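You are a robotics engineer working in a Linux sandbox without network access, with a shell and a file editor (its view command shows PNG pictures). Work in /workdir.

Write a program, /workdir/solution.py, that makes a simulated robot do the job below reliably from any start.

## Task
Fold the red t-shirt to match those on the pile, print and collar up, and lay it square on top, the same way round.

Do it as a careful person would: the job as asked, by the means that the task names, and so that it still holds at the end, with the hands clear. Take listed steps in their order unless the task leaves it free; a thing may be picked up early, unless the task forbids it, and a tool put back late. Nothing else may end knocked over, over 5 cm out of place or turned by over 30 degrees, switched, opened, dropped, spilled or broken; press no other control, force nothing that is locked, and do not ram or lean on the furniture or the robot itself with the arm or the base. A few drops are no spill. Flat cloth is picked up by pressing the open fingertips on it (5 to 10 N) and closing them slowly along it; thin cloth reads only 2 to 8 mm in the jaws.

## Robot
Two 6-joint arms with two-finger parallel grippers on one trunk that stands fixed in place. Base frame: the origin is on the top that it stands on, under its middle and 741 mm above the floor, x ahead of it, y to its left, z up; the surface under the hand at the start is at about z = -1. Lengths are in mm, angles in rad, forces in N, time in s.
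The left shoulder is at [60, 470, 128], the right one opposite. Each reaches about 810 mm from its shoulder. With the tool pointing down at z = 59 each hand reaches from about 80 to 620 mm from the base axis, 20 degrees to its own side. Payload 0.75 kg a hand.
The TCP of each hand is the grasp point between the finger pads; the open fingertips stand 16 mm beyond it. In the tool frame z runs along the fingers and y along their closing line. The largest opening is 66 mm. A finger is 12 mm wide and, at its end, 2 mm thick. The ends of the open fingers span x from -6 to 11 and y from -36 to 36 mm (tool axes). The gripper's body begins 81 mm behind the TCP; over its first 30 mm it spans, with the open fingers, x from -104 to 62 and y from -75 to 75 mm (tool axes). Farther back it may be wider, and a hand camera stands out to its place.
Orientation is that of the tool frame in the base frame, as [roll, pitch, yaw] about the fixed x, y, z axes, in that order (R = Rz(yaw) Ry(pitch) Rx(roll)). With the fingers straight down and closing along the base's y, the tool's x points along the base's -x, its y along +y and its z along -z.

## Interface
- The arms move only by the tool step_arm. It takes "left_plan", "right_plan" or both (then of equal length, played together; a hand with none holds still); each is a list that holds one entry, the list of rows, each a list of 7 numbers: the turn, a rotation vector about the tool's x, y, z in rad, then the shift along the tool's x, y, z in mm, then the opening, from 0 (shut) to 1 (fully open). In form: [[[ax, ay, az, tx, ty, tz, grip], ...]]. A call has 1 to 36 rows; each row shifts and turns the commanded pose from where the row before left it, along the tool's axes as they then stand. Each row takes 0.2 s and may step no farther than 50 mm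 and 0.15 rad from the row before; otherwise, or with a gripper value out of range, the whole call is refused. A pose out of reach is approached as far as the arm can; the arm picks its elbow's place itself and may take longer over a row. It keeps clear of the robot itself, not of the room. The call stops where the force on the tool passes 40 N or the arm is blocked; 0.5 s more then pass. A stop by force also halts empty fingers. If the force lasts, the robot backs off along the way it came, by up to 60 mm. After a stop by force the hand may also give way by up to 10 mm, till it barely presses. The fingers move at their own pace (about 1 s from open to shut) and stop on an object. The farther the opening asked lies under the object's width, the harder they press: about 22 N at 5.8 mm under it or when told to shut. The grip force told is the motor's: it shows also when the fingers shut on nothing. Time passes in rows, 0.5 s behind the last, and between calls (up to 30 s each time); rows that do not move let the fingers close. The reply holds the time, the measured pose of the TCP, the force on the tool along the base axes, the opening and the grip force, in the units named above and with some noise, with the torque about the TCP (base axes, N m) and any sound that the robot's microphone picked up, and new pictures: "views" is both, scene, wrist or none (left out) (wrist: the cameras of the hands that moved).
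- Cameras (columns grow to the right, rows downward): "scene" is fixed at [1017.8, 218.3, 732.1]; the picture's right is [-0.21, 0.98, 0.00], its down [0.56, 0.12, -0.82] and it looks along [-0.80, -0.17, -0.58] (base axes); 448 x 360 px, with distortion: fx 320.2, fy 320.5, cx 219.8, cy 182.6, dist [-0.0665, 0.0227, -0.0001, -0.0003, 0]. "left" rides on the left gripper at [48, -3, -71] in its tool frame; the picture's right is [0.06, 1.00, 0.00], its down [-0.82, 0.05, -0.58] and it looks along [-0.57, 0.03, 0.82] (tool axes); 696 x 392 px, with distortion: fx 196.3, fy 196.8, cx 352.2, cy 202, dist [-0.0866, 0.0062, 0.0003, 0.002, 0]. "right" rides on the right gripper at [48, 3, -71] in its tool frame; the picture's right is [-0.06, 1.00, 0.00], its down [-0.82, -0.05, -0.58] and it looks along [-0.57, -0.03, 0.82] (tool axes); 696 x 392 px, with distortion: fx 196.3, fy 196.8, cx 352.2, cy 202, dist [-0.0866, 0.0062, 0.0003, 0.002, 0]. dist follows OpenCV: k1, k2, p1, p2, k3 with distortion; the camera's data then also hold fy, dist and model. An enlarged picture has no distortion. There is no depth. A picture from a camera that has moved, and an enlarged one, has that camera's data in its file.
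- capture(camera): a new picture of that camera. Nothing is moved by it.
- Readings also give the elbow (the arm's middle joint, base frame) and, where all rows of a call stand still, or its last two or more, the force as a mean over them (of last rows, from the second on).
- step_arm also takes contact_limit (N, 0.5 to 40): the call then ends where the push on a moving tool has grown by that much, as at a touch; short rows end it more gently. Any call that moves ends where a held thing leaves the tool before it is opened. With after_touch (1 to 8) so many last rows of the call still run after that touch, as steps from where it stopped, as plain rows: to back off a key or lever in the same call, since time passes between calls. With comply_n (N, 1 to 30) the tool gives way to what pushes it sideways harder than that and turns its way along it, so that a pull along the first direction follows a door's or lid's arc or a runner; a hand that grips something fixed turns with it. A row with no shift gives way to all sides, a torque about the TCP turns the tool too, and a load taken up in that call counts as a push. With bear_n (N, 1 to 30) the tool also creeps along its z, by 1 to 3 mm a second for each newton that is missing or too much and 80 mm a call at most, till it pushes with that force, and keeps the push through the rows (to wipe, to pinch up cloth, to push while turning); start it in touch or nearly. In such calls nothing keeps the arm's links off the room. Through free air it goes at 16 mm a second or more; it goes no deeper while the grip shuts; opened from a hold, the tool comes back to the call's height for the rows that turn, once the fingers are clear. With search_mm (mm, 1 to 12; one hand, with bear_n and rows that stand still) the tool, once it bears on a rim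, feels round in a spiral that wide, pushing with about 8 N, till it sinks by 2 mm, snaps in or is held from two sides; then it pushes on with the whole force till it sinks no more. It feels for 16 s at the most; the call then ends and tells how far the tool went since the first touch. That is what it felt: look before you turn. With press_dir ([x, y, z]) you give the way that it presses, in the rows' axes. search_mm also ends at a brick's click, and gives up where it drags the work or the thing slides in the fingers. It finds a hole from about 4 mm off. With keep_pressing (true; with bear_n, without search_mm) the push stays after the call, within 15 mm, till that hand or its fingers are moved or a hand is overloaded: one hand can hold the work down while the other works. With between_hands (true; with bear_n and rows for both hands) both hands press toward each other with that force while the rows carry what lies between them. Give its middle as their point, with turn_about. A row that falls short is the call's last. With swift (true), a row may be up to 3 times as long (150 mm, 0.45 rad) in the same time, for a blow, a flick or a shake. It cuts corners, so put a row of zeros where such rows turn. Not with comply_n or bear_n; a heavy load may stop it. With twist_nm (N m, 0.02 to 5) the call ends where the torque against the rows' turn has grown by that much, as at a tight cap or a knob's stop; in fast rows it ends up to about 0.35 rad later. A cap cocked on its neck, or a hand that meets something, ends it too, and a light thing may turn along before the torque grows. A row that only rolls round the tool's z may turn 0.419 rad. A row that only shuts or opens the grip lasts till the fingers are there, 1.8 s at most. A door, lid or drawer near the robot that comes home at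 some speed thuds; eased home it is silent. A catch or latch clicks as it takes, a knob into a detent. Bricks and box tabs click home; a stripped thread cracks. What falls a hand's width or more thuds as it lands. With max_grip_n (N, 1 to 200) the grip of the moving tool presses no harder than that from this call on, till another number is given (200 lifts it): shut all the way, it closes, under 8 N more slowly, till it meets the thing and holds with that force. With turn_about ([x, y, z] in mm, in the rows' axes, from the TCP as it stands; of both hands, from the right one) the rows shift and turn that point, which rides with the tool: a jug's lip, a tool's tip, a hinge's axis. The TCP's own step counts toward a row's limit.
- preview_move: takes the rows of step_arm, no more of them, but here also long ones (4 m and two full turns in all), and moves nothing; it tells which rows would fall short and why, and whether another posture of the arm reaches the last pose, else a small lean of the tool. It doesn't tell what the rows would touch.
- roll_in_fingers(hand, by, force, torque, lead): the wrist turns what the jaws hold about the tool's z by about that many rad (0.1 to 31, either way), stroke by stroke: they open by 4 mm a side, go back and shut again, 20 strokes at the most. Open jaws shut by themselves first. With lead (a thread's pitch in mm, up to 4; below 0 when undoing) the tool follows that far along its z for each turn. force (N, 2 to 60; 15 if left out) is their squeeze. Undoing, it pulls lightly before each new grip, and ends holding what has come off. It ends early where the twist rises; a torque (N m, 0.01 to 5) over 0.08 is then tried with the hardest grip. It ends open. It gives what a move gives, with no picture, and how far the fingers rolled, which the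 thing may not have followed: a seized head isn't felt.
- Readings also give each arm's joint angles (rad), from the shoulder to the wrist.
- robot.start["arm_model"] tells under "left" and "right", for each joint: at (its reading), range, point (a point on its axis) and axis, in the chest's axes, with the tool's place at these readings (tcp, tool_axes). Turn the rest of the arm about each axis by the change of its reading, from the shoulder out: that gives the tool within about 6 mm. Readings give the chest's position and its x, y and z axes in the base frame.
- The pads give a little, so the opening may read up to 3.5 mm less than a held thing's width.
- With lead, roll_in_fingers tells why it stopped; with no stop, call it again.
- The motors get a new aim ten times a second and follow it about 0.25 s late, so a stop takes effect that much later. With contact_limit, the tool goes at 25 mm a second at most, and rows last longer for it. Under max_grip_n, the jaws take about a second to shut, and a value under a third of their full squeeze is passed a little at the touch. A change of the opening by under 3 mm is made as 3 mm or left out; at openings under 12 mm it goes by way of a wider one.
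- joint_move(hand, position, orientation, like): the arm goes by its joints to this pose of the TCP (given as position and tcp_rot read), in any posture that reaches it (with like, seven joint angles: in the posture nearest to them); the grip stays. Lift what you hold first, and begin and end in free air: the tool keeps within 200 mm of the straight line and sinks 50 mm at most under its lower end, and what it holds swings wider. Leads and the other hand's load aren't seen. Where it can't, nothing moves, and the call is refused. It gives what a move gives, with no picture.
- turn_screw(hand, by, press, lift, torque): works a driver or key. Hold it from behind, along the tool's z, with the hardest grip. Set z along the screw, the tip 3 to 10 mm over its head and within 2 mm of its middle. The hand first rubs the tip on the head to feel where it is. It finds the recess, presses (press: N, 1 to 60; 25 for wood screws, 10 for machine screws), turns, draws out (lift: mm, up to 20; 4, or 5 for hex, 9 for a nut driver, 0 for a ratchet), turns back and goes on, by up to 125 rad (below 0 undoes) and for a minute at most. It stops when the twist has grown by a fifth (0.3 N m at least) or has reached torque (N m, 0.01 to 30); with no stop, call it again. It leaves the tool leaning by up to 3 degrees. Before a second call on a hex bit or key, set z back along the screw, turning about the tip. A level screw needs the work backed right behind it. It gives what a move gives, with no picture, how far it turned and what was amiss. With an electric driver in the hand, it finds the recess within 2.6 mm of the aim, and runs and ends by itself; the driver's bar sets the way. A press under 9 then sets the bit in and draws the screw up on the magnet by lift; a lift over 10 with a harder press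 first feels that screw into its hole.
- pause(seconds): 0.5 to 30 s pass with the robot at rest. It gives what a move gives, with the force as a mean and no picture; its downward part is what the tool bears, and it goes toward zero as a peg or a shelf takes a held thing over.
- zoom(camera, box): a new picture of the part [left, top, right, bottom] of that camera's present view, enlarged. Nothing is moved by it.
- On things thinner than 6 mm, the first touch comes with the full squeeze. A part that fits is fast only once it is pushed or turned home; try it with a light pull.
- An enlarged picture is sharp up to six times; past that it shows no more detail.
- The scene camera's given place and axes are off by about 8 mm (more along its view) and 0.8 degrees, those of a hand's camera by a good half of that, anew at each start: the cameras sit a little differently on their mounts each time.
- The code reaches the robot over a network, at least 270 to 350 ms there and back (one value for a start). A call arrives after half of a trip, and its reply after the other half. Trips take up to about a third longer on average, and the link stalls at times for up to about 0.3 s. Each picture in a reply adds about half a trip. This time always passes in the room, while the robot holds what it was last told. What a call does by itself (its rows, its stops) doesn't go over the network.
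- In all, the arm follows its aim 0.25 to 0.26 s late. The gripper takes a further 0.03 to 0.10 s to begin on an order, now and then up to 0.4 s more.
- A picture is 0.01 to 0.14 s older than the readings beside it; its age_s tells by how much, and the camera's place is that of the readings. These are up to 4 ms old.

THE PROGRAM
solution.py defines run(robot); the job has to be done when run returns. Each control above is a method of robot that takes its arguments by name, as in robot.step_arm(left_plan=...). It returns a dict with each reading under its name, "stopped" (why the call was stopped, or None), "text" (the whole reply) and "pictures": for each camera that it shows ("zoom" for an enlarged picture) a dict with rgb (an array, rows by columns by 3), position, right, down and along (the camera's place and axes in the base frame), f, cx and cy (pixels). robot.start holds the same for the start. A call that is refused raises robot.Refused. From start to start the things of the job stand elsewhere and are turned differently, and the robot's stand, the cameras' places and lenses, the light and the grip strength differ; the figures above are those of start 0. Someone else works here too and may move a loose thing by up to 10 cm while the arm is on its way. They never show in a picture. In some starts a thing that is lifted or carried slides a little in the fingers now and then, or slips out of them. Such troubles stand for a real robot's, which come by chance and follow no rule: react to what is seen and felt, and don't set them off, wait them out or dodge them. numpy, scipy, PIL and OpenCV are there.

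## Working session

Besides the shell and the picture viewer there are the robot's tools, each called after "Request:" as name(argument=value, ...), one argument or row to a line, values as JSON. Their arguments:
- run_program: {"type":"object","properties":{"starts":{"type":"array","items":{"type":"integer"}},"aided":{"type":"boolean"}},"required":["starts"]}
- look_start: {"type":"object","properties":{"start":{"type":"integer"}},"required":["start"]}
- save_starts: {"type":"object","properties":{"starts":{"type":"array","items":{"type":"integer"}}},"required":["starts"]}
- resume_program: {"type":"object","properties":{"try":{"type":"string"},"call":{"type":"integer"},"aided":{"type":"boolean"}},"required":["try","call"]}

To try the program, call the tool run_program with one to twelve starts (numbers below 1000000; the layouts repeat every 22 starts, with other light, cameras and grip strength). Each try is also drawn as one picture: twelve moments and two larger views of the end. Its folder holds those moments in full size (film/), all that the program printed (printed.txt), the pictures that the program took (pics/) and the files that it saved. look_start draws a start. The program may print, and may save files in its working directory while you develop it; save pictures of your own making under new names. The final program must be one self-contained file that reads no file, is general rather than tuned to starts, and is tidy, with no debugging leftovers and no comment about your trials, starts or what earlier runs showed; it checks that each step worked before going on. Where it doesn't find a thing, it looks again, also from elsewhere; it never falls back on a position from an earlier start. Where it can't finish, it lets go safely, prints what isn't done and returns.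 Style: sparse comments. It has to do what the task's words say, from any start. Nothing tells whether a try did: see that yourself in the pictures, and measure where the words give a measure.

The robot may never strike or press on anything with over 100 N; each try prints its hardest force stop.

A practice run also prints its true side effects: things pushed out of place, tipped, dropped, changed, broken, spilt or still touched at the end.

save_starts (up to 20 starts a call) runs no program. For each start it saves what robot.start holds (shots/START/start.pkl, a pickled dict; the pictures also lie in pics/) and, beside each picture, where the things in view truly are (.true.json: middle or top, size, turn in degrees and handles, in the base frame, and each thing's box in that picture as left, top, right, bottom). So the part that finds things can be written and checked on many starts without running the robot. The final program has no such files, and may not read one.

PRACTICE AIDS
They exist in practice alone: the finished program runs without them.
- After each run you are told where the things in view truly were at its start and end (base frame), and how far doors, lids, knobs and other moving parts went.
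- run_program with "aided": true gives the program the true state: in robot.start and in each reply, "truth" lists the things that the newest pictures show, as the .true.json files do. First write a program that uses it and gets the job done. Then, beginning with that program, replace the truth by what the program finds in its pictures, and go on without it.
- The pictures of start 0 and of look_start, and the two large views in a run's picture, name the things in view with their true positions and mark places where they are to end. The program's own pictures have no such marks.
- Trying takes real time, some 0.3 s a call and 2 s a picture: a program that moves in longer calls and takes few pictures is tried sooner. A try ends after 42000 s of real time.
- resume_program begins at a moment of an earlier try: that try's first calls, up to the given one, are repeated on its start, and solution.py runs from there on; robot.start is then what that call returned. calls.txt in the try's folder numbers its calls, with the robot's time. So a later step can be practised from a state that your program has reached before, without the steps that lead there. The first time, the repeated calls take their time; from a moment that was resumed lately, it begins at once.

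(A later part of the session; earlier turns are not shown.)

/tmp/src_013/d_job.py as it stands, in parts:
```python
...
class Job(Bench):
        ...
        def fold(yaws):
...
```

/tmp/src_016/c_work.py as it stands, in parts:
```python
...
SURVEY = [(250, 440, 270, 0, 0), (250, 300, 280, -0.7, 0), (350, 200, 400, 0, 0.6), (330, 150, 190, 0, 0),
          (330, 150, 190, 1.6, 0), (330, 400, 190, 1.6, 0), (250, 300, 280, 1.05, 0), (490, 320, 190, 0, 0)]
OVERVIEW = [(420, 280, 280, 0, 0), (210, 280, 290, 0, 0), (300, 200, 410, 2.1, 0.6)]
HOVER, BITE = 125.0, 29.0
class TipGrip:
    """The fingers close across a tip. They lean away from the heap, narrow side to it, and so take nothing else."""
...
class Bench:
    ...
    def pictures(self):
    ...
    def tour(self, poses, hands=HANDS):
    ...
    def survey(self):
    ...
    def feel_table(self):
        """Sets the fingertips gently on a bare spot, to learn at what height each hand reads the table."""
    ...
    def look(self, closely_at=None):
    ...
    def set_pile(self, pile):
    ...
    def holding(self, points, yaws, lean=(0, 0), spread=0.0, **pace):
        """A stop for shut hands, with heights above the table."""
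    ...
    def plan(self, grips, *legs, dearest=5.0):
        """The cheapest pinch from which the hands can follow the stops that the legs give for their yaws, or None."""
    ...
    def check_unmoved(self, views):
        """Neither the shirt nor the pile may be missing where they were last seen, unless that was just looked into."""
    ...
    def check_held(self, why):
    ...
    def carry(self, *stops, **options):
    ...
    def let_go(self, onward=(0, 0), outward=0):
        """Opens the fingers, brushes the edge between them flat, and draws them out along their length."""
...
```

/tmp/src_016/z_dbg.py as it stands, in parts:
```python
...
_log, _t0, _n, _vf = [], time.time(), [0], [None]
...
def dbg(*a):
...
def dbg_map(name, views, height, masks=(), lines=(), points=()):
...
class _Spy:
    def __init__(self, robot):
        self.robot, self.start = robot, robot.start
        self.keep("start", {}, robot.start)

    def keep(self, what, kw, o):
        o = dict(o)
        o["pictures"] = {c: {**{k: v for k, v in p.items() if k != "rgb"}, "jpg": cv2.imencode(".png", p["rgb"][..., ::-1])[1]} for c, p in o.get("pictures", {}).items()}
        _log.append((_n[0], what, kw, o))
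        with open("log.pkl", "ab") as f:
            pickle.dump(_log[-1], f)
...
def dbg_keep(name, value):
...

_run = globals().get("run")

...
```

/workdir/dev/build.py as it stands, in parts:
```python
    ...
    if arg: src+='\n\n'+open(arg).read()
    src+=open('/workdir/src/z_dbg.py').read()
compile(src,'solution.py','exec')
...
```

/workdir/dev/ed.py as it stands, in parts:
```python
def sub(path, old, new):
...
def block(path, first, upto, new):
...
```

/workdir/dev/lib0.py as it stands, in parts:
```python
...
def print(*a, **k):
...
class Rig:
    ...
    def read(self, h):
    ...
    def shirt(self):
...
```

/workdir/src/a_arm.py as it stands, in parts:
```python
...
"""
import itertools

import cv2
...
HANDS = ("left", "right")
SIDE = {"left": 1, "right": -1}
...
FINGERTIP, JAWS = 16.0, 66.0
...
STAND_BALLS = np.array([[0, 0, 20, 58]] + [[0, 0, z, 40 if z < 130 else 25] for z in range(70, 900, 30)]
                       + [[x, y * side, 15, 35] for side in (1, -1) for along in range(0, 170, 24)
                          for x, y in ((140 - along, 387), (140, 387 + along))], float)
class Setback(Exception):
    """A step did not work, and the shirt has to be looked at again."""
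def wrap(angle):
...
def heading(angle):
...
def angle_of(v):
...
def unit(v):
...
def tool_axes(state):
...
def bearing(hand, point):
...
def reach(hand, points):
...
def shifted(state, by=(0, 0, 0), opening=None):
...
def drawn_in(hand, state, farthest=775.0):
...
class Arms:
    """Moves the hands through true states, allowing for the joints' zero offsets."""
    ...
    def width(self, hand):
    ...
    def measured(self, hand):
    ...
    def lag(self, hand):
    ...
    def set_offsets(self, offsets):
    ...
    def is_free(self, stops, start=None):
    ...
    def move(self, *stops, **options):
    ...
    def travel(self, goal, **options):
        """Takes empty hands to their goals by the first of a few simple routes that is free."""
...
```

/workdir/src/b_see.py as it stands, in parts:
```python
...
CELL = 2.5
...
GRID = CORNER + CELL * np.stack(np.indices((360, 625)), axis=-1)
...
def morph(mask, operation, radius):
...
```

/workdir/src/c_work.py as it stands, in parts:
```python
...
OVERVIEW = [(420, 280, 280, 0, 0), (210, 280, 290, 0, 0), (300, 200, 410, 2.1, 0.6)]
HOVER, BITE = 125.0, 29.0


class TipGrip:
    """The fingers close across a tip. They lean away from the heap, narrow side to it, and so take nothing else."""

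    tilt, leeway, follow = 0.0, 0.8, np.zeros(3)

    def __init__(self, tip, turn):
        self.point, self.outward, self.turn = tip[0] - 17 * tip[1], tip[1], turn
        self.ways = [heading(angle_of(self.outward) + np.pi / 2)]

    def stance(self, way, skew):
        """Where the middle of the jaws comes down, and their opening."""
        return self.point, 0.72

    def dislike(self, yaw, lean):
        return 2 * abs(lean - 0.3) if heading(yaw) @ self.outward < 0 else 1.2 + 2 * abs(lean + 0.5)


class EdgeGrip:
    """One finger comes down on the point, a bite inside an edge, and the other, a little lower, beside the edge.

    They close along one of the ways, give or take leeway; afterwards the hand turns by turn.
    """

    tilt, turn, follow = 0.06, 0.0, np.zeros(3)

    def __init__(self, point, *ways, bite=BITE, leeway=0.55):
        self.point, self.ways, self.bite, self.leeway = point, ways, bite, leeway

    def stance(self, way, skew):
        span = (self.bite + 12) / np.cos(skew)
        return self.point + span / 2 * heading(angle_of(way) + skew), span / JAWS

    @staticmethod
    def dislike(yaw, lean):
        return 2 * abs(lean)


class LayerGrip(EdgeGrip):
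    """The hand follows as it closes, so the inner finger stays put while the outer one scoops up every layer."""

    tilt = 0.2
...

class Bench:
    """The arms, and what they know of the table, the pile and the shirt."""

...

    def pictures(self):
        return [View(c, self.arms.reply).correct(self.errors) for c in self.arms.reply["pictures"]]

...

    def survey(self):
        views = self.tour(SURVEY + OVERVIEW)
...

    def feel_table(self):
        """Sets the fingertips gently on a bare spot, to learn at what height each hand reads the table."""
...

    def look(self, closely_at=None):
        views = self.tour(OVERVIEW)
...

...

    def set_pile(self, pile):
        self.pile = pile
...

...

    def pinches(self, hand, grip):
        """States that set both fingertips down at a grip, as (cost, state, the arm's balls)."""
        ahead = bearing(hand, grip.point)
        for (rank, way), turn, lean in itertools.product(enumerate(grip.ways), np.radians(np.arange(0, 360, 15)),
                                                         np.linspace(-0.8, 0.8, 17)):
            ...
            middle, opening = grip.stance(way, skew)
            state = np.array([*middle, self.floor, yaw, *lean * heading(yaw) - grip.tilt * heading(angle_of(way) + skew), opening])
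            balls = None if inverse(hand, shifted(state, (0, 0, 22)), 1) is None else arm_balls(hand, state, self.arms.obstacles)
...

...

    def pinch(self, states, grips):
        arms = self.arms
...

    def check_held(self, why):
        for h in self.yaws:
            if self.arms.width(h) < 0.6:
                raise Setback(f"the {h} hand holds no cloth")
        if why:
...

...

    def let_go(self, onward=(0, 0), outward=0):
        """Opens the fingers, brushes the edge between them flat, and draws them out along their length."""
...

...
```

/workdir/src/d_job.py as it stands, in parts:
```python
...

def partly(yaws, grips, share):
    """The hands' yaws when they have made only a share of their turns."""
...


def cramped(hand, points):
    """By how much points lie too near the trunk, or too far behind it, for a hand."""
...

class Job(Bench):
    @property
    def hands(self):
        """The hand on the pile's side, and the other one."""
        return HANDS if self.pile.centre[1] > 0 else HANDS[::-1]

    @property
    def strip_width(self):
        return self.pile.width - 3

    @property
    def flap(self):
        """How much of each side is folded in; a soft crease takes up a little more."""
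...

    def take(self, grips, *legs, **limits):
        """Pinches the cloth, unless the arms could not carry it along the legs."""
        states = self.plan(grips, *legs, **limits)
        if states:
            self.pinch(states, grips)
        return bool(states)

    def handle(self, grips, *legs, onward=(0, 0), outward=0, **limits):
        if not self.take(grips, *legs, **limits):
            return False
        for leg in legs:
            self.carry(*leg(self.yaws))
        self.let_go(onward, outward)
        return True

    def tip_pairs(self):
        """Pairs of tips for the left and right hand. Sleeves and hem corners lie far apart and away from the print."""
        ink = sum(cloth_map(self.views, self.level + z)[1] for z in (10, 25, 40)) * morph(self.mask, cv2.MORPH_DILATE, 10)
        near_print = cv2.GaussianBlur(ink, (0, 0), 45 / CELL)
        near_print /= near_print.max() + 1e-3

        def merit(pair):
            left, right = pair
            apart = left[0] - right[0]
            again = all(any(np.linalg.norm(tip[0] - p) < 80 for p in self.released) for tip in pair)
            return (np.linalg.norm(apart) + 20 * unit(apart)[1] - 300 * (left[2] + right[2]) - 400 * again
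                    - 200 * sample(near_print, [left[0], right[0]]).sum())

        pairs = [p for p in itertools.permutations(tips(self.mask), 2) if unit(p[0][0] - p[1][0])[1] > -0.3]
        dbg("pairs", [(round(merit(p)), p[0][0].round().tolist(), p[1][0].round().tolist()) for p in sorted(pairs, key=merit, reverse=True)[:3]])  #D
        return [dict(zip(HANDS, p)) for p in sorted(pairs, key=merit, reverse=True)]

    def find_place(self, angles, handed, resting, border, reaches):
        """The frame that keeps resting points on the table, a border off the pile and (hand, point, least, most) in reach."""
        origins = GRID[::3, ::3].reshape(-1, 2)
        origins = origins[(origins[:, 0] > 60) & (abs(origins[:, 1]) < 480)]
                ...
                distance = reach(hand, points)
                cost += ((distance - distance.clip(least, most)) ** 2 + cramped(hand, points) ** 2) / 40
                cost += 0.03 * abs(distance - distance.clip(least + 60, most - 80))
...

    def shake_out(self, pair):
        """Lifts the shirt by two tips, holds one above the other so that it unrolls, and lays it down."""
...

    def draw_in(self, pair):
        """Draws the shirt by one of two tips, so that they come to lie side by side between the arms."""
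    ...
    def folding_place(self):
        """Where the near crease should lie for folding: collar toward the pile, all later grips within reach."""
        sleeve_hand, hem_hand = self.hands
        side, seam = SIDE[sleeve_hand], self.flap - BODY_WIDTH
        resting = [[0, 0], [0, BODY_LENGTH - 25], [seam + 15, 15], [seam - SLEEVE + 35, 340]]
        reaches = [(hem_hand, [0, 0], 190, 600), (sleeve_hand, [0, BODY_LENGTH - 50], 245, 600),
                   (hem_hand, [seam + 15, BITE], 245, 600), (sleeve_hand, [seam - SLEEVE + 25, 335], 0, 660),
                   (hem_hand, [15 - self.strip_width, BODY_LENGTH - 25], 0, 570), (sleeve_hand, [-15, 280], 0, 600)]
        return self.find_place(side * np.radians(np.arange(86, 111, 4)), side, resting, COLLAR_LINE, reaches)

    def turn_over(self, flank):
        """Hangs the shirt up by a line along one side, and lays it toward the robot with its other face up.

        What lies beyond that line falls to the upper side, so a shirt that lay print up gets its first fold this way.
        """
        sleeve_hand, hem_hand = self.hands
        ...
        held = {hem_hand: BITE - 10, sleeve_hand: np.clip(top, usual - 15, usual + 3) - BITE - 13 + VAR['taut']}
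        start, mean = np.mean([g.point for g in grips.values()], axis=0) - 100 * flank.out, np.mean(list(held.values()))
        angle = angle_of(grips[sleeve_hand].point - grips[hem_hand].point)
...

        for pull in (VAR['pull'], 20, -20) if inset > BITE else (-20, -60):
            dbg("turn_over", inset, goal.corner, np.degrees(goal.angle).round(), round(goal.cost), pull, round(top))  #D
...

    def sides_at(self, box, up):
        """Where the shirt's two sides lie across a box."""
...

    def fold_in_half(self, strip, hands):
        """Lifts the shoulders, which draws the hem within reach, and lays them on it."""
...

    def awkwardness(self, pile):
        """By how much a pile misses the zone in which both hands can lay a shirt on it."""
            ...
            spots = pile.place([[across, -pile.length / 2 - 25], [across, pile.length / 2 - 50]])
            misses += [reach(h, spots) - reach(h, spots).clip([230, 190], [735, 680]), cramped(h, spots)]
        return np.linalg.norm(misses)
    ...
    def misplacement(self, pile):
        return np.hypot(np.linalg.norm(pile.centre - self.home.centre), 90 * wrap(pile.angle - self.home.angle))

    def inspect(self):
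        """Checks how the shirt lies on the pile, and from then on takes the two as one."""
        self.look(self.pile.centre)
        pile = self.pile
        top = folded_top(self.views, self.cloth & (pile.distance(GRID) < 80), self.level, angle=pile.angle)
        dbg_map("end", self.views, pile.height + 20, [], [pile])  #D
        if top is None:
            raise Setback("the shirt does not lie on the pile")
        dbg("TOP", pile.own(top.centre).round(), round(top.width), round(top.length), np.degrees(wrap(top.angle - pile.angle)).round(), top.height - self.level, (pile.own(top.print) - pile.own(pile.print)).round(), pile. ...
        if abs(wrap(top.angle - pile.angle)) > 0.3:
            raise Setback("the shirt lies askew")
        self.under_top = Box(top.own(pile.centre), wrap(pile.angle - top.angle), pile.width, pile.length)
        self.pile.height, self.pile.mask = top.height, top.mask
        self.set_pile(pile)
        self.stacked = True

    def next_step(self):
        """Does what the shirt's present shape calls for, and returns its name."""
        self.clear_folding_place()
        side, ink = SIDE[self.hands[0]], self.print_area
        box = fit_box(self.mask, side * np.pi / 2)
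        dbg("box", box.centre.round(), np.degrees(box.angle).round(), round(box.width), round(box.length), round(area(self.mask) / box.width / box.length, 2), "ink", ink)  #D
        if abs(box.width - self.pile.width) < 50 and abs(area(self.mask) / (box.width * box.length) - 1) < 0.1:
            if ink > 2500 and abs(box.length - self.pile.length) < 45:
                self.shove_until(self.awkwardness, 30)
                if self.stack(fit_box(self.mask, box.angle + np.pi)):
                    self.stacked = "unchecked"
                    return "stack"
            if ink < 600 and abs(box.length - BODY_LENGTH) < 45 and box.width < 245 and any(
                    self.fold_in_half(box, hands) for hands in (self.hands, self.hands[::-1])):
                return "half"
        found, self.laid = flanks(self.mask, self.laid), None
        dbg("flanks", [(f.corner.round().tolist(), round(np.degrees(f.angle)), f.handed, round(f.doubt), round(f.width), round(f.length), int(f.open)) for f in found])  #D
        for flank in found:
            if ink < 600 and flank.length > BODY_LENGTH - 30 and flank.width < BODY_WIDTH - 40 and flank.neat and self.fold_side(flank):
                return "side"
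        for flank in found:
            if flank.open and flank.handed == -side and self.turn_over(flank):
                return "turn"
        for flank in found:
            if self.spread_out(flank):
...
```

```bash
cd /workdir && cat > /tmp/e1.py <<'EOF'
exec(open('/workdir/dev/ed.py').read())
block(C,'class TipGrip','class Bench','''class TipGrip:
    """The fingers close across a tip. They lean away from the heap, narrow side to it, and so take nothing else."""

    tilt, leeway, follow, thickness = 0.0, 0.8, 0.0, (EMPTY, 6.2)

    def __init__(self, tip, turn):
        self.point, self.outward, self.turn = tip[0] - 17 * tip[1], tip[1], turn
        self.ways = [heading(angle_of(self.outward) + np.pi / 2)]

    def stance(self, way, skew):
        """Where the middle of the jaws comes down, and their opening."""
        return self.point, 0.72

    def dislike(self, yaw, lean):
        return 2 * abs(lean - 0.3) if heading(yaw) @ self.outward < 0 else 1.2 + 2 * abs(lean + 0.5)


class EdgeGrip:
    """One finger comes down on the point, a bite inside an edge, and the other, a little lower, beside the edge.

    They close along one of the ways, give or take leeway; afterwards the hand turns by turn.
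    """

    tilt, turn, follow, thickness = 0.06, 0.0, 0.0, (EMPTY, 12.0)

    def __init__(self, point, *ways, bite=BITE, leeway=0.55):
        self.point, self.ways, self.outward, self.bite, self.leeway = point, ways, ways[0], bite, leeway

    def stance(self, way, skew):
        span = (self.bite + 12) / np.cos(skew)
        return self.point + span / 2 * heading(angle_of(way) + skew), span / JAWS

    @staticmethod
    def dislike(yaw, lean):
        return 2 * abs(lean)


class LayerGrip(EdgeGrip):
    """The hand follows as it closes, so the inner finger stays put while the outer one scoops up every layer."""

    tilt, follow, thickness = 0.2, 15.0, (3.0, 14.0)


''')
sub(C,'HOVER, BITE = 125.0, 29.0','HOVER, BITE, EMPTY = 125.0, 29.0, 0.6')
block(C,'    def __init__(self, robot):\n        self.robot, self.arms','    def pictures','''    def __init__(self, robot):
        self.arms = Arms(robot)
        self.errors, self.level, self.floor = np.zeros(30), -4.0, None
        self.table, self.walled, self.fixed = None, False, STAND_BALLS
        self.views = self.cloth = self.ink = self.mask = self.pile = self.home = self.moved = None
        self.stacked = False
        self.yaws, self.misses, self.trim = {}, {}, dict.fromkeys(HANDS, 0.0)

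''')
block(C,'    def survey','    def feel_table','''    def survey(self, ahead):
        """Calibrates arms and cameras, and finds the table, the pile and the shirt."""
        self.errors, self.pile = np.zeros(30), None
        views = self.tour([(x + ahead, y + ahead, *rest) for x, y, *rest in SURVEY] + OVERVIEW)
        self.errors, self.level = calibrate(views)
        self.arms.set_offsets({"left": self.errors[:6], "right": self.errors[12:18]})
        self.table = find_table(views, self.level)
        self.walled = is_walled(views, self.table, self.level)
        if self.walled:
            self.fixed = np.r_[STAND_BALLS, [[*self.table.place([0, self.table.length / 2 + 10 + 1e5]), 0, 1e5]]]
            dbg("walled")  #D
        dbg_keep("calibration", (self.errors, self.level, vars(self.table)))  #D
        latest = depth_in(cloth_map(views[-7:], self.level + 6)[0]) > 10
        dbg("stale views", [i for i, v in enumerate(views) if is_missing(v, latest, self.level)])  #D
        self.interpret([v for v in views[:-7] if not is_missing(v, latest, self.level)] + views[-7:])
        if not self.mask.any():
            raise Setback("no shirt in view")
        self.home = Box(self.pile.centre, self.pile.angle)
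        self.feel_table()

''')
block(C,'    def look(self','    def set_pile','''    def look(self, closely_at=None, track_pile=True):
        views = self.tour(OVERVIEW)
        if closely_at is not None:
            x, y = closely_at
            views += self.tour([(max(x + dx, 260), max(abs(y) + dy, 60), 200, 0, 0) for dx, dy in ((-40, -90), (90, 0), (-40, 90))],
                               HANDS[:1] if y > 0 else HANDS[1:])
        self.interpret(views, track_pile)

    def interpret(self, views, track_pile=True):
        self.views = views
        self.cloth, self.ink = cloth_map(views, self.level + 6)
        if track_pile:
            self.find_pile()
        rest = blobs(morph(self.cloth & (self.pile.distance(GRID) > 12), cv2.MORPH_OPEN, 8), 12000)
        self.mask = rest[0] if rest else np.zeros_like(self.cloth)
        dbg("look", _n[0], "area", area(self.mask), "pile", self.pile.centre.round(), np.degrees(self.pile.angle).round(), round(self.pile.width), round(self.pile.length), round(self.pile.height - self.level), self.pile.own(self.pile.print).round())  #D
        dbg_map("look", views, self.level + 6, [self.mask], [self.pile, self.table], [t[0] for t in tips(self.mask)] if rest else [])  #D

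    def find_pile(self):
        known = (self.pile.height, self.pile.angle) if self.pile else ()
        tops = [folded_top(self.views, blob, self.level, *known) for blob in blobs(self.cloth, 30000) if area(blob) < 90000]
        tops = [t for t in tops if t and t.height > self.level + 25 and area(t.mask ^ (t.distance(GRID) < 0)) < 0.2 * area(t.mask)
                and (self.pile is None or np.linalg.norm(t.centre - self.pile.centre) < 170)]
        if tops and self.moved == "pile":
            self.home = Box(self.home.centre + tops[0].centre - self.pile.centre, self.home.angle + tops[0].angle - self.pile.angle)
        if tops:
            self.set_pile(tops[0])
        if self.pile is None:
            raise Setback("no pile in view")

''')
sub(C,'''    def pinches(self, hand, grip):
        """States that set both fingertips down at a grip, as (cost, state, the arm's balls)."""
        ahead = bearing(hand, grip.point)
''','''    def cramped(self, hand, points):
        """By how much points lie too near the trunk or a wall, or too far behind the trunk, for a hand."""
        behind = np.where(points[..., 1] * SIDE[hand] > 60, 90, 120) - points[..., 0]
        wall = self.walled * (self.table.own(points)[..., 1] - self.table.length / 2 + 70)
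        return np.max([160 - np.linalg.norm(points, axis=-1), behind, wall], axis=0).clip(0)

    def pinches(self, hand, grip):
        """States that set both fingertips down at a grip, as (cost, state, the arm's balls)."""
        ahead = bearing(hand, grip.point)
        ground = self.floor + (self.pile.distance(grip.point) < 0) * (self.pile.height - self.level + 4)
''')
sub(C,'[*middle, self.floor, yaw,','[*middle, ground, yaw,')
block(C,'    def pinch(self, states','    def check_held','''    def close_on(self, states, grips):
        """Presses the open fingertips down, shuts them and lifts them a little. Returns why that ended early, or None."""
        arms = self.arms
        above = {h: shifted(s, (0, 0, np.sin(grips[h].tilt) * s[6] * JAWS / 2 + 14)) for h, s in states.items()}
        arms.move(self.over(states, 45), above | {"step": 16})
        down = {}
        for h, s in above.items():
            # The arm is softer the farther it reaches, so there the aim lies deeper.
            depth = (np.interp(reach(h, s), [180, 270, 400, 500, 600, 800], [-1.5, 1.7, 3.8, 5.9, 8.5, 15])
                     - 4 * min(abs(s[4:6] @ heading(s[3])), 0.35) - np.clip(arms.lag(h)[2], -4, 1))
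            down[h] = shifted(s, (*0.7 * arms.lag(h)[:2].clip(-8, 8), -14 - depth))
        arms.run([{h: shifted(s, (0, 0, self.trim[h])) for h, s in down.items()} | {"rows": 5}])
        self.misses |= {h: (arms.measured(h) - s)[:2] for h, s in states.items()}
        scooping = any(grips[h].follow for h in states)
        for again in (False, True, True):
            shut = {h: shifted(s, (*-grips[h].follow * grips[h].outward, self.trim[h] - 3 * scooping), 0) for h, s in down.items()}
            why = arms.run([shut | {"rows": 6 if scooping else 1}] + [{"rows": 4}] * (scooping or again) + [self.over(shut, 30)])
            if why is None or "force" not in why:
                break
            for h in down:
                self.trim[h] += 1.5 * (f"{h} hand" in why)
        for h in down:
            if arms.width(h) < EMPTY:
                self.trim[h] = max(self.trim[h] - 1, -2)
        return why

    def pinch(self, states, grips):
        """Takes hold of the cloth. A hand that gets too much or too little tries once more, farther out or in."""
        arms = self.arms
        arms.travel({h: self.aside(h) for h in HANDS} | self.over(states, HOVER), views="wrist")
        dbg_map("hover", self.pictures(), self.level + 6, [self.mask], [s[:2] + np.outer([-1, 1], 33 * s[6] * heading(s[3] + np.pi / 2)) for s in states.values()])  #D
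        self.check_unmoved(self.pictures())
        self.yaws = {h: s[3] + grips[h].turn for h, s in states.items()}
        why = self.close_on(states, grips)
        excess = {h: np.sign(arms.width(h) - np.clip(arms.width(h), *grips[h].thickness)) for h in states}
        shifts = {h: 7 * excess[h] * grips[h].outward for h in states if excess[h]}
        if shifts:
            dbg("REGRIP", excess)  #D
            arms.move({h: shifted(arms.state[h], (0, 0, -10)) for h in shifts},
                      {h: shifted(states[h], (0, 0, 14)) for h in shifts} | {"rows": 4})
            why = self.close_on({h: shifted(states[h], (*shift, 0)) for h, shift in shifts.items()}, grips)
            self.misses |= {h: self.misses[h] + shift for h, shift in shifts.items()}
        self.check_held(why)

''')
sub(C,'''            if self.arms.width(h) < 0.6:
                raise Setback(f"the {h} hand holds no cloth")''','''            if not EMPTY < self.arms.width(h) < 15:
                raise Setback(f"the {h} hand does not hold the cloth")''')
block(C,'    def let_go',None,'''    def let_go(self, brush=None, narrow=()):
        """Opens the fingers, brushes the edge between them flat, and draws them out along their length."""
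        states, stops = {h: self.arms.state[h] for h in self.yaws}, []
        brush = brush or dict.fromkeys(states, (0, 0))
        for shift, pace in ((lambda h, s: (0, 0, 15 * abs(tool_axes(s)[2, 1])), {}), (lambda h, s: 0, {"rows": 2}),
                            (lambda h, s: (*brush[h], VAR['narrow_rise'] if h in narrow else 12), {"step": 16}),
                            (lambda h, s: -40 * tool_axes(s)[:, 2], {"step": 20}), (lambda h, s: (0, 0, HOVER - 40), {})):
            states = self.apart({h: drawn_in(h, shifted(s, shift(h, s), VAR['narrow'] if h in narrow and len(stops) < 3 else 0.45))
                                 for h, s in states.items()})
            stops.append(states | pace)
        self.arms.run(stops)
        self.yaws = {}

    def put_down(self):
        """After a setback: lowers what is still held onto the free middle of the table, and lets go."""
        states = {h: self.arms.state[h] for h in self.yaws}
        held = [s for h, s in states.items() if self.arms.width(h) > EMPTY and s[2] > self.floor + 80]
        with contextlib.suppress(Setback):
            if held:
                shift = [300, -80 * np.sign(self.pile.centre[1])] - np.mean(held, axis=0)[:2]
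                middle = np.mean(list(states.values()), axis=0)[:2]
                goals = {h: drawn_in(h, shifted(s, (*shift + 0.15 * (middle - s[:2]), 0)), 700) for h, s in states.items()}
                self.arms.run([self.holding({h: (max(s[0], 220), s[1], max(share * (s[2] - self.floor), 30)) for h, s in goals.items()},
                                            {h: s[3] for h, s in states.items()}, step=30) for share in (0.8, 0)])
            if states:
                self.let_go()
        shut = {h: shifted(self.arms.state[h], opening=0.6) for h in HANDS if self.arms.width(h) < 20}
        if shut:
            self.arms.run([shut])
        self.yaws = {}
''')
sub(A,'import itertools\n','import contextlib\nimport itertools\n')

# ---- job
block(D,"VAR = {","def partly",'''MOST_STEPS = 30
VAR = {'taut': 28, 'jut': 74, 'flop': 45, 'tab': 85, 'pull': 55, 'narrow': 0.22, 'narrow_rise': 8, 'hem_in': 17, 'top_in': 10, 'drop': 17, 'ahead': 4}


''')
block(D,'def cramped','class Job','')
sub(D,'+ cramped(hand, points)','+ self.cramped(hand, points)')
sub(D,', cramped(h, spots)',', self.cramped(h, spots)')
sub(D,'''class Job(Bench):
''','''class Job(Bench):
    """Shakes the shirt out, spreads it, folds both sides in, folds it in half and stacks it."""

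    def __init__(self, robot):
        super().__init__(robot)
        self.collar_way = None
        self.folds = self.turns = 0
        self.leniency = 1.0
        self.shaken_by = []
        self.flaw = None

''')
sub(D,'self.pile.width - 3','self.pile.width + 3')
block(D,'    def take(self','    def find_place','''    def take(self, grips, *legs, **limits):
        """Pinches the cloth, unless the arms could not carry it along the legs."""
        states = self.plan(grips, *legs, **limits)
        if states:
            self.pinch(states, grips)
            self.collar_way, self.folds = None, 0
        return bool(states)

    def handle(self, grips, *legs, **release):
        if not self.take(grips, *legs):
            return False
        for leg in legs:
            self.carry(*leg(self.yaws))
        self.let_go(**release)
        return True

    def tip_pairs(self):
        """Pairs of tips for the left and right hand. Sleeves and hem corners lie far apart and away from the print."""
        ink = sum(cloth_map(self.views, self.level + z)[1] for z in (10, 25, 40)) * morph(self.mask, cv2.MORPH_DILATE, 10)
        near_print = cv2.GaussianBlur(ink, (0, 0), 45 / CELL)
        near_print /= near_print.max() + 1e-3
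        to_collar = np.zeros(2) if self.collar_way is None else heading(self.collar_way)

        def merit(pair):
            left, right = pair
            apart = left[0] - right[0]
            spent = any(np.linalg.norm(tip[0] - p) < 80 for tip in pair for p in self.shaken_by[:1])
            return (np.linalg.norm(apart) + 20 * unit(apart)[1] + (left[0] + right[0]) @ to_collar - 400 * spent
                    - 300 * (left[2] + right[2]) - 200 * sample(near_print, [left[0], right[0]]).sum())

        pairs = [p for p in itertools.permutations(tips(self.mask), 2) if unit(p[0][0] - p[1][0])[1] > -0.3]
        dbg("pairs", [(round(merit(p)), p[0][0].round().tolist(), p[1][0].round().tolist()) for p in sorted(pairs, key=merit, reverse=True)[:3]])  #D
        return [dict(zip(HANDS, p)) for p in sorted(pairs, key=merit, reverse=True)]

''')
block(D,'    def shake_out','    def draw_in','''    def laying(self, lane, span, length, yaws):
        """Stops that lay a shirt that hangs at full length along a lane, with a pleat if the lane is short."""
        hang, pleat, ahead = BODY_LENGTH - BITE + 14, (BODY_LENGTH - length) / 2, length - 100
        return [self.across(lane, up, z, span, yaws) | {"step": step} for up, z, step in (
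            (-35, hang + 14, 12), (30, hang - 25, 14), (90, hang - 85, 25), (ahead, hang - ahead, 46),
            (ahead - pleat, hang - ahead - pleat, 46), (length - BITE, 12, 46))]

    def shake_out(self, pair):
        """Lifts the shirt by two tips, holds one above the other so that it unrolls, and lays it down."""
        lane = self.lane(320, 435, 725, np.linspace([175, -40], [240, 310], 5), zip(self.hands, ([150, 0], [-150, 0])))
        aloft = Flank([320, -210 * lane.handed], 0, lane.handed)
        grips = {h: TipGrip(tip, wrap(lane.angle + SIDE[h] * np.pi / 2 - angle_of(tip[1]))) for h, tip in pair.items()}
        span = min(np.linalg.norm(grips["left"].point - grips["right"].point), 420)

        def lift(yaws):
            return [self.across(aloft, 0, 200, span, yaws), self.across(aloft, 0, 320, span, yaws, min(span / 580, 0.5))]

        def stretch(yaws):
            return [self.across(aloft, 0, 320, 425, yaws, 0.5) | {"step": 5}]

        def lay(yaws, wide=435):
            return [self.across(aloft, 0, 380, wide - 15, yaws, wide / 435)] + [self.across(lane, up, z, wide, yaws) for up, z in (
                (100, 450), (-20, 400), (-20, 330), (300, 50), (315, 30), (290, 12))]

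        dbg("shake_out", lane.corner, np.degrees(lane.angle).round(), round(lane.cost), round(span))  #D
        if not self.take(grips, lift, stretch, lay, dearest=2 if span > 220 else 4):
            return False
        self.carry(*lift(self.yaws))
        taut = self.arms.run(stretch(self.yaws), contact_limit=25)
        self.check_held(None)
        wide = np.linalg.norm((self.arms.measured("left") - self.arms.measured("right"))[:3]) - 10 if taut else 435
        stops = lay(self.yaws, wide)
        if taut:
            longer = [stops[0], self.across(lane, 0, 480, wide, self.yaws), *self.laying(lane, wide, 335, self.yaws)]
            stops = longer if self.arms.is_free(longer) else stops
        self.carry(*stops)

        # Should this not have opened the shirt, the next shake spares the tip that was held longer, or else thicker.
        ends = sorted(HANDS, reverse=True,
                      key=lambda h: (any(np.linalg.norm(pair[h][0] - p) < 80 for p in self.shaken_by), self.arms.width(h)))
        self.shaken_by = [self.arms.state[h][:2] for h in ends]
        self.let_go()
        return True

    def spread_out(self, flank):
        """Hangs the shirt up by its hem, so that the shoulders fall open, and lays it out."""
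        inner, outer = self.hands
        span = min(flank.width, BODY_WIDTH + 10) - 2 * BITE
        lanes = {length: self.lane(length, span, 660, [[170, 25], [210, 140], [160, 240], [160, length]],
                                   [(inner, [115, 35]), (outer, [130, length - 15])])
                 for length in (330, 360, 390, BODY_LENGTH)}
        length, lane = min(lanes.items(), key=lambda item: item[1].cost - 0.25 * item[0])
        corners = sorted((edge_near(self.mask, flank.place([out, 0])) for out in (-BITE, BITE - flank.width)),
                         key=lambda p: p @ heading(lane.angle - np.pi / 2))
        grips = {h: EdgeGrip(p + BITE * flank.up, -flank.up, unit(p - q)) for h, p, q in zip(HANDS, corners, corners[::-1])}
        grips["left"].turn = grips["right"].turn = turn = wrap(lane.angle + np.pi / 2 - angle_of(corners[0] - corners[1]))

        def lift(yaws):
            start = np.mean(corners, axis=0) + 100 * flank.up
            return [self.across(Flank(start + share * (lane.corner - start), lane.angle - (1 - share) * turn, lane.handed),
                                0, z, span, partly(yaws, grips, share)) for share, z in ((0, 250), (0.3, 440), (0.7, 490), (1, 480))]

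        dbg("spread_out", lane.corner, np.degrees(lane.angle).round(), length, round(lane.cost), round(span))  #D
        if not self.handle(grips, lift, lambda yaws: self.laying(lane, span, length, yaws),
                           brush=dict.fromkeys(HANDS, 40 * lane.up), narrow=HANDS):
            return False
        self.collar_way, self.turns, self.shaken_by = lane.angle + np.pi, 0, []
        return True

''')
sub(D,'(sleeve_hand, [0, BODY_LENGTH - 50], 245, 600)','(sleeve_hand, [15, BODY_LENGTH - 50], 245, 600)')
block(D,'''        sleeve_hand, hem_hand = self.hands
        goal, upper, inset''','        start, mean = ','''        sleeve_hand, hem_hand = self.hands
        goal, print_up = self.folding_place(), self.print_area > 1500
        upper, inset, hem_inset = flank, BITE, BITE
        if print_up:
            chest, inset, hem_inset = print_frame(self.ink, self.mask, flank.angle), self.flap - VAR['top_in'], self.flap - VAR['hem_in']
            upper = Flank(chest.place([-flank.handed * BODY_WIDTH / 2, -PRINT_UP]), chest.angle, flank.handed)
        out, up = upper.own(GRID[self.mask]).T
        line = min(-inset, out[up > 0.8 * up.max()].max() - 20)
        top, usual = up[abs(out - line) < 3].max(), SHOULDER_TIP + SHOULDER_SLOPE * inset
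        grips = {hem_hand: EdgeGrip(edge_near(self.mask, flank.place([-hem_inset, 0])) + BITE * flank.up, -flank.up),
                 sleeve_hand: EdgeGrip(upper.place([line, top - BITE - 3]), upper.way(heading(1.27)), bite=BITE + 2)}
        held = {hem_hand: BITE - 10, sleeve_hand: np.clip(top - 6, usual - 15, 440) - BITE - 13 + VAR['taut']}
''')
block(D,"        for pull in (VAR['pull']",'    def sides_at','''        for pull in (VAR['pull'], 20, -20) if print_up else (-20, -60):
            dbg("turn_over", round(line), goal.corner, np.degrees(goal.angle).round(), round(goal.cost), pull, round(top), round(usual))  #D
            if self.handle(grips, lift, lay, brush={hem_hand: -25 * goal.up, sleeve_hand: 25 * goal.up}):
                self.collar_way, self.folds, self.turns = goal.angle, int(print_up), self.turns + 1
                return True
        return False

    def fold_side(self, flank):
        """Folds the second side in by its hem corner and cuff, so that the shirt is as wide as the pile."""
        sleeve_hand, hem_hand = self.hands
        out, up = flank.own(GRID[self.mask]).T
        cuff = flank.place([out.max() - 38, up[abs(out - out.max() + 25) < 5].mean()])
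        grips = {hem_hand: EdgeGrip(edge_near(self.mask, flank.place([0, BITE])) - BITE * flank.out, flank.out, -flank.up),
                 sleeve_hand: EdgeGrip(cuff, flank.out, bite=34)}
        held = {h: flank.own(grip.point) for h, grip in grips.items()}
        rungs = np.arange(30, flank.length - 50, 10)
        slope, far = theilslopes([out[abs(up - r) < 5].min() for r in rungs], rungs, method="joint")[:2]
        creases = {h: far + slope * p[1] + self.strip_width for h, p in held.items()}
        held[sleeve_hand][1] += 6

        def swing(yaws):
            return [self.holding({h: (*flank.place([creases[h] + (p[0] - creases[h]) * np.cos(angle), p[1]]),
                                      18 + 12 * (h == sleeve_hand) * angle / np.pi + 0.7 * (p[0] - creases[h]) * np.sin(angle))
                                  for h, p in held.items()}, yaws, 0.16 * angle * flank.out, step=30)
                    for angle in np.radians([50, 90, 130, 160, 180])]

        dbg("fold_side", held, creases)  #D
        if not self.handle(grips, swing, brush={hem_hand: -38 * flank.out, sleeve_hand: -28 * flank.out}, narrow=[hem_hand]):
            return False
        self.collar_way, self.folds = flank.angle, 2
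        return True

''')
block(D,'    def fold_in_half','    def awkwardness','''    def fold_in_half(self, strip, hands, shift):
        """Lifts the shoulders, which draws the hem within reach, and lays them a little beyond it."""
        own, bite, jut = strip.own(GRID[self.mask]), 36, VAR['jut']
        collar, hem = np.percentile(own[:, 1], 99.8), -strip.length / 2
        near_first = sorted(self.sides_at(strip, collar - 65) + [17, -17], key=lambda a: a * strip.across[0])
        held = {h: np.array([a, own[abs(own[:, 0] - a) < 4, 1].max() - bite]) for h, a in zip(hands, near_first)}
        grips = {h: EdgeGrip(strip.place(p), strip.up, bite=bite, leeway=0.3) for h, p in held.items()}
        line, shift = np.mean([p[1] for p in held.values()]), shift * np.sign(strip.across[0])
        fold_edge = np.linspace([-strip.width / 2, (hem + collar - jut) / 2], [strip.width / 2, (hem + collar - jut) / 2], 7)
        draw = next(d for d in range(0, 355, 5) if self.pile.distance(strip.place(fold_edge + [0, d])).min() < 32
                    or max(reach(h, strip.place([p[0], hem + d])) for h, p in held.items()) < 585 or d == 350
                    or max(reach(h, strip.place(p + [0, d - 135])) for h, p in held.items()) > 750 and d > 150)

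        def at(aside, up, z, slope, yaws, lean=0.0):
            """A stop for the middle of the line between the hands, where the cloth rises toward the collar by slope."""
            return self.holding({h: (*strip.place([1.047 * p[0] + aside, up + (p[1] - line) * np.cos(slope)]),
                                     z + (p[1] - line) * np.sin(slope)) for h, p in held.items()}, yaws, lean * strip.up, step=31)

        def lift(yaws):
            return [at(shift / 2, line, 100, 0.7, yaws), at(shift, line + draw - 125, 225, 1.2, yaws)]

        def lay(yaws, end=hem + draw, aside=shift):
            return [at(aside + (shift - aside) * back / 290, end - jut + collar - line + back, z, slope, yaws, lean)
                    for back, z, slope, lean in ((275, 110, 1.9, 0), (110, 100, 2.6, 0.1), (25, 60, 2.95, 0.2), (0, 27, np.pi, 0.3))]

        dbg("fold_in_half", strip.centre.round(), round(strip.width), round(strip.length), collar, held, draw, jut)  #D
        if not self.take(grips, lift, lay):
            return False
        self.carry(*lift(self.yaws), views="both")
        across, up = strip.own(GRID[cloth_map(self.pictures(), self.level + 8)[0]]).T
        near_hem, end, aside = (abs(across - shift / 2) < strip.width / 2 + 35) & (abs(up - hem - draw) < 90), hem + draw, shift
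        if area(near_hem) > 3000:
            end = np.percentile(up[near_hem], 4)
            sides = np.percentile(across[near_hem & (up < end + 50)], [2, 98])
            aside = sides.mean() - np.mean(near_first) if abs(np.ptp(sides) - strip.width) < 30 else shift
        dbg("hem end", hem + draw, end, aside)  #D
        dbg_map("drawn", self.pictures(), self.level + 8, [cloth_map(self.pictures(), self.level + 8)[0]], [strip.place([[-120, end], [120, end]])])  #D
        self.carry(*lay(self.yaws, end, aside))
        self.let_go(dict.fromkeys(HANDS, -VAR['flop'] * strip.up))
        self.collar_way, self.folds = strip.angle + np.pi, 3
        return True

    def stack(self, packet):
        """Lifts the folded shirt by both sides of its open end, and lays it on the pile fold first."""
        pile, bite = self.pile, 38
        collar = np.percentile(packet.own(GRID[self.mask])[:, 1], 99.5)
        line = collar - VAR['tab']
        sides = dict(zip(HANDS, sorted(self.sides_at(packet, line), key=lambda a: -a * pile.across[1])))
        grips = {h: LayerGrip(packet.place([a - np.sign(a) * bite, line]), np.sign(a) * packet.across, bite=bite, leeway=0.3)
                 for h, a in sides.items()}
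        grips["left"].turn = grips["right"].turn = turn = wrap(pile.angle - packet.angle)
        half = (np.ptp(list(sides.values())) + pile.width) / 4 - 21
        held = {h: np.array([np.sign(a) * half, 0]) for h, a in sides.items()}
        top, hang = pile.height - self.level + 5, line + packet.length / 2
        end = line - (collar - packet.length / 2) / 2 + VAR['ahead']
        first = end - hang - 15

        def over(frame, up, z, yaws, pitch=0.0, step=30):
            return self.holding({h: (*frame.place(p + [0, up]), z) for h, p in held.items()},
                                yaws, pitch * frame.up, LayerGrip.tilt, step=step)

        def lift(yaws):
            start = packet.place([0, line - 0.5 * hang])
            return [over(Box(start + share * (pile.place([0, first]) - start), packet.angle + share * turn), 0,
                         top + hang + 30, partly(yaws, grips, share)) for share in np.linspace(0, 1, 5)]

        def touch(yaws):
            return [over(pile, up, top + z, yaws, pitch) for up, z, pitch in (
                (first, hang + 5, 0), (end - 75, 100, 0.5), (end - 22, 58, 0.5))]

        def lay(yaws):
            return [over(pile, end - 30, top + VAR['drop'] + 8, yaws, 0.5, 15), over(pile, end, top + VAR['drop'], yaws, 0, 15)]

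        dbg("stack", packet.centre, packet.angle, packet.width, packet.length, turn, sides, round(hang), round(end))  #D
        if not self.take(grips, lift, touch, lay):
            return False
        for h in HANDS:
            held[h] += packet.own(packet.centre + self.misses[h])
        dbg("held", held)  #D
        for leg in (lift, touch, lay):
            self.carry(*leg(self.yaws))
        self.carry({h: shifted(self.arms.state[h], self.arms.lag(h).clip([-8, -8, 0], 8)) for h in HANDS})
        self.let_go({h: 28 * np.sign(a) * pile.across for h, a in sides.items()})
        self.stacked = True
        return True

''')
sub(D,'90 * wrap(pile.angle - self.home.angle)','100 * wrap(pile.angle - self.home.angle)')
block(D,'    def inspect',None,'''    def inspect(self):
        """Checks the shirt on the pile. One that lies badly is taken off again, as long as patience lasts."""
        self.flaw = "the shirt on the pile could not be checked"
        self.look(self.pile.centre, track_pile=False)
        pile = self.pile
        top = folded_top(self.views, self.cloth & (pile.distance(GRID) < 80), self.level, angle=pile.angle)
        dbg_map("end", self.views, pile.height + 20, [], [pile])  #D
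        if top is None:
            self.flaw = "the shirt on the pile shows no print"
        else:
            low, high = np.percentile(pile.own(GRID[top.mask]), [0.3, 99.7], axis=0)
            beyond = np.array([-low, high]) - [pile.width / 2, pile.length / 2]
            dbg("TOP", pile.own(top.centre).round(), round(top.width), round(top.length), np.degrees(wrap(top.angle - pile.angle)).round(), top.height - self.level, (pile.own(top.print) - pile.own(pile.print)).round(), beyond.T.ravel().round())  #D
            square = -28 < beyond.min() and beyond.max() < 28 and abs(wrap(top.angle - pile.angle)) < 0.22
            self.flaw = None if square else "the shirt does not lie square on the pile"
        if self.flaw and self.leniency < 2:
            self.leniency += 0.25
            ways = {h: SIDE[h] * np.sign(pile.across[1]) for h in HANDS}
            shoulders = {h: (pile.place([way * (pile.width / 2 - 30), pile.length / 2 - 40]), unit(way * pile.across + pile.up))
                         for h, way in ways.items()}
            self.stacked = False
            self.stacked = not self.shake_out(shoulders)
        if self.stacked and top:
            pile.height, pile.mask = top.height, top.mask
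            self.set_pile(pile)

    def is_tidy(self, box, far):
        """Whether the folds made so far came out as they should."""
        if self.folds == 1:
            misses = [(far.width + self.flap - BODY_WIDTH) / 24, (far.length - BODY_LENGTH) / 35] if far.whole else [np.inf]
        else:
            length = BODY_LENGTH if self.folds == 2 else self.pile.length + 15
            misses = [(box.width - self.strip_width) / 24, (box.length - length) / 35,
                      box.distance(outline(self.mask)).max() / 32, (area(self.mask) / (box.width * box.length) - 1) / 0.09]
        if self.folds < 3:
            misses.append(self.print_area / 600)
        elif self.print_area > 6000:
            misses.append(box.own(GRID[(self.ink > 0.4) & self.mask].mean(axis=0))[0] / 30)
        else:
            return False
        dbg("tidy", self.folds, np.round(misses, 2))  #D
        return np.abs(misses).max() < self.leniency

    def fold_on(self):
        """Makes the next fold. Turning the shirt over undoes an untidy one. Returns False if neither is possible."""
        box = fit_box(self.mask, self.collar_way)
        far = flank_of(self.mask, box, -SIDE[self.hands[0]])
        dbg("box", self.folds, box.centre.round(), np.degrees(box.angle).round(), round(box.width), round(box.length), "ink", self.print_area, "far", {k: np.round(v, 2).tolist() for k, v in vars(far).items() if k in "corner angle width length whole"})  #D
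        if self.folds and not self.is_tidy(box, far):
            self.leniency += 0.25
        elif self.folds == 1 and self.fold_side(far):
            return True
        elif self.folds == 2 and any(self.fold_in_half(box, hands, shift)
                                     for hands in (self.hands, self.hands[::-1]) for shift in (0, 25, 50)):
            return True
        elif self.folds == 3:
            self.shove_until(self.awkwardness, 30)
            if self.stack(fit_box(self.mask, box.angle)):
                self.inspect()
                return True
        patience = 6 if self.print_area > 1500 else 3
        return box.length > BODY_LENGTH - 120 and self.turns < patience and self.turn_over(far)

    def next_step(self):
        """Does what the shirt's present shape calls for."""
        if not self.mask.any():
            self.interpret(self.tour(SURVEY + OVERVIEW))
        if not self.mask.any():
            raise Setback("no shirt in view")
        if self.folds < 3:
            self.clear_folding_place()
        if self.collar_way is not None:
            done = self.fold_on()
        else:
            done = any(self.spread_out(flank) for flank in flanks(self.mask))
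        if not done and not any(self.shake_out(pair) or self.draw_in(pair) for pair in self.tip_pairs()[:4]):
            raise Setback("the shirt is out of reach")

    def attempt(self, action, *arguments, **options):
        """Whether an action went through. If not, the hands are emptied."""
        try:
            action(*arguments, **options)
        except (Setback, ValueError, IndexError) as setback:
            print(f"Setback: {setback}.")
            dbg("SETBACK", traceback.format_exc() if not isinstance(setback, Setback) else setback)  #D
            if not isinstance(setback, Setback):
                self.collar_way, self.folds = None, 0
            self.put_down()
            return False
        return True


def run(robot):
    job = Job(robot)
    dbg_job(job)  #D
    if not any(job.attempt(job.survey, ahead) for ahead in (0, 40, 80)):
        print("Not done: the shirt and the pile were not both found.")
        return
    for _ in range(MOST_STEPS):
        job.attempt(job.next_step)
        if job.stacked:
            break
        job.attempt(job.look) or job.attempt(job.look)
        if dbg_enough(job): break  #D
    for _ in range(3):
        if job.attempt(job.shove_until, job.misplacement, 27, both_ways=False):
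            break
        job.attempt(job.look)
    job.attempt(job.arms.travel, {h: job.aside(h) for h in HANDS})
    dbg_end(job)  #D

    undone = [job.flaw if job.stacked else "the shirt does not lie folded on the pile",
              job.misplacement(job.pile) > 50 and "the pile is not back in its place"]
    print("Not done: " + "; ".join(filter(None, undone)) + "." if any(undone) else "The shirt lies folded on the pile.")
''')
Z='/workdir/src/z_dbg.py'
sub(Z,'_run = globals()','''_done = []


def dbg_job(job):
    if _vf[0] is None:
        return
    VAR.update(globals().get("VARS", {}).get(int(os.getcwd().split("start")[-1]), {}))
    for name in "shake_out draw_in spread_out turn_over fold_side fold_in_half stack shove".split():
        def wrapped(*a, f=getattr(job, name), name=name, **k):
            _done.append(name.replace("fold_", "").split("_out")[0].split("_over")[0] + "!")
            if f(*a, **k):
                _done[-1] = _done[-1][:-1]
                return True
            _done.pop()
            return False
        setattr(job, name, wrapped)
    globals().get("tweak", lambda job: None)(job)


def dbg_enough(job):
    return time.time() - _t0 > VAR.get("limit", 3600) and job.folds < VAR.get("least", 2) or time.time() - _t0 > VAR.get("limit", 3600) + 1200


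def dbg_end(job):
    job.arms.run([{"left": job.arms.state["left"], "right": job.arms.state["right"]}], views="both")
    print(*_done, job.arms.reply["t"])


_run = globals()''')
EOF
python3 /tmp/e1.py && python3 dev/build.py && python3 dev/q2.py '016'; grep -h "^pairs" runs/016_*/verbose.txt | cut -c1-60 | head -5
```

```text
1702 lines
440 sh:e10,w349,l300,d6 sp:e16,a-4,w337,l446 tu:e4,a-1,w253,l449W
441 sh:e6,w337,l303,d2 sp:e12,a0,w332,l388 tu:e8,a-5,w239,l454W sh:e13,w297,l424,d17 sp:e7,a-3,w332,l368 tu:e2,a-7,w247,l453W
443 sh:e22,w346,l305,d4 sp:e22,a-6,w336,l430 tu:e61,a-15,w220,l436W sh:e44,w303,l419,d8W sp:e45,a7,w322,l436 tu:e53,a-9,w258,l456W
444 sh:e14,w346,l308,d5 sp:e9,a-3,w338,l368 tu:e2,a-5,w251,l465W
446 sh:e5,w347,l302,d4 sp:e15,a4,w340,l376 tu:e12,a-7,w249,l458W sh:e5,w253,l426,d18W sh:- sh:-
447 sh:e7,w346,l307,d4 sp:e3,a-2,w336,l406W tu:e8,a-3,w251,l469W
449 dr:e79,w203,l362,d42 sh:e9,w344,l334,d5 sp:e20,a1,w339,l447 tu:e20,a4,w289,l454W tu:e13,a8,w247,l476W
451 sh:e9,w346,l300,d7 sp:e30,a-2,w333,l444W tu:e4,a-1,w262,l476W
452 sh:e12,w349,l308,d4 sp:e30,a-8,w345,l434 tu:e10,a-4,w254,l466W
453 sh:e6,w346,l328,d4 sp:e6,a-1,w342,l437 tu:e21,a5,w280,l470W tu:e12,a7,w251,l476W
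458 sh:- sh:- sh:- sh:e77,w337,l455,d2W sp:e76,a-2 tu:e68,a-12,w277,l405 tu:e59,a-11,w273,l411
460 sh:e2,w349,l298,d4 sp:e17,a-3,w342,l443 tu:e9,a-4,w261,l463W
pairs [(41, [435.0, -145.0], [500.0, -355.0]), (19, [320.0, 
pairs [(56, [335.0, -135.0], [385.0, -350.0]), (23, [212.0, 
pairs [(350, [135.0, 25.0], [450.0, -375.0]), (322, [492.0, 
pairs [(31, [305.0, -155.0], [410.0, -348.0]), (3, [208.0, -
pairs [(296, [128.0, 20.0], [368.0, -410.0]), (291, [480.0, 
```

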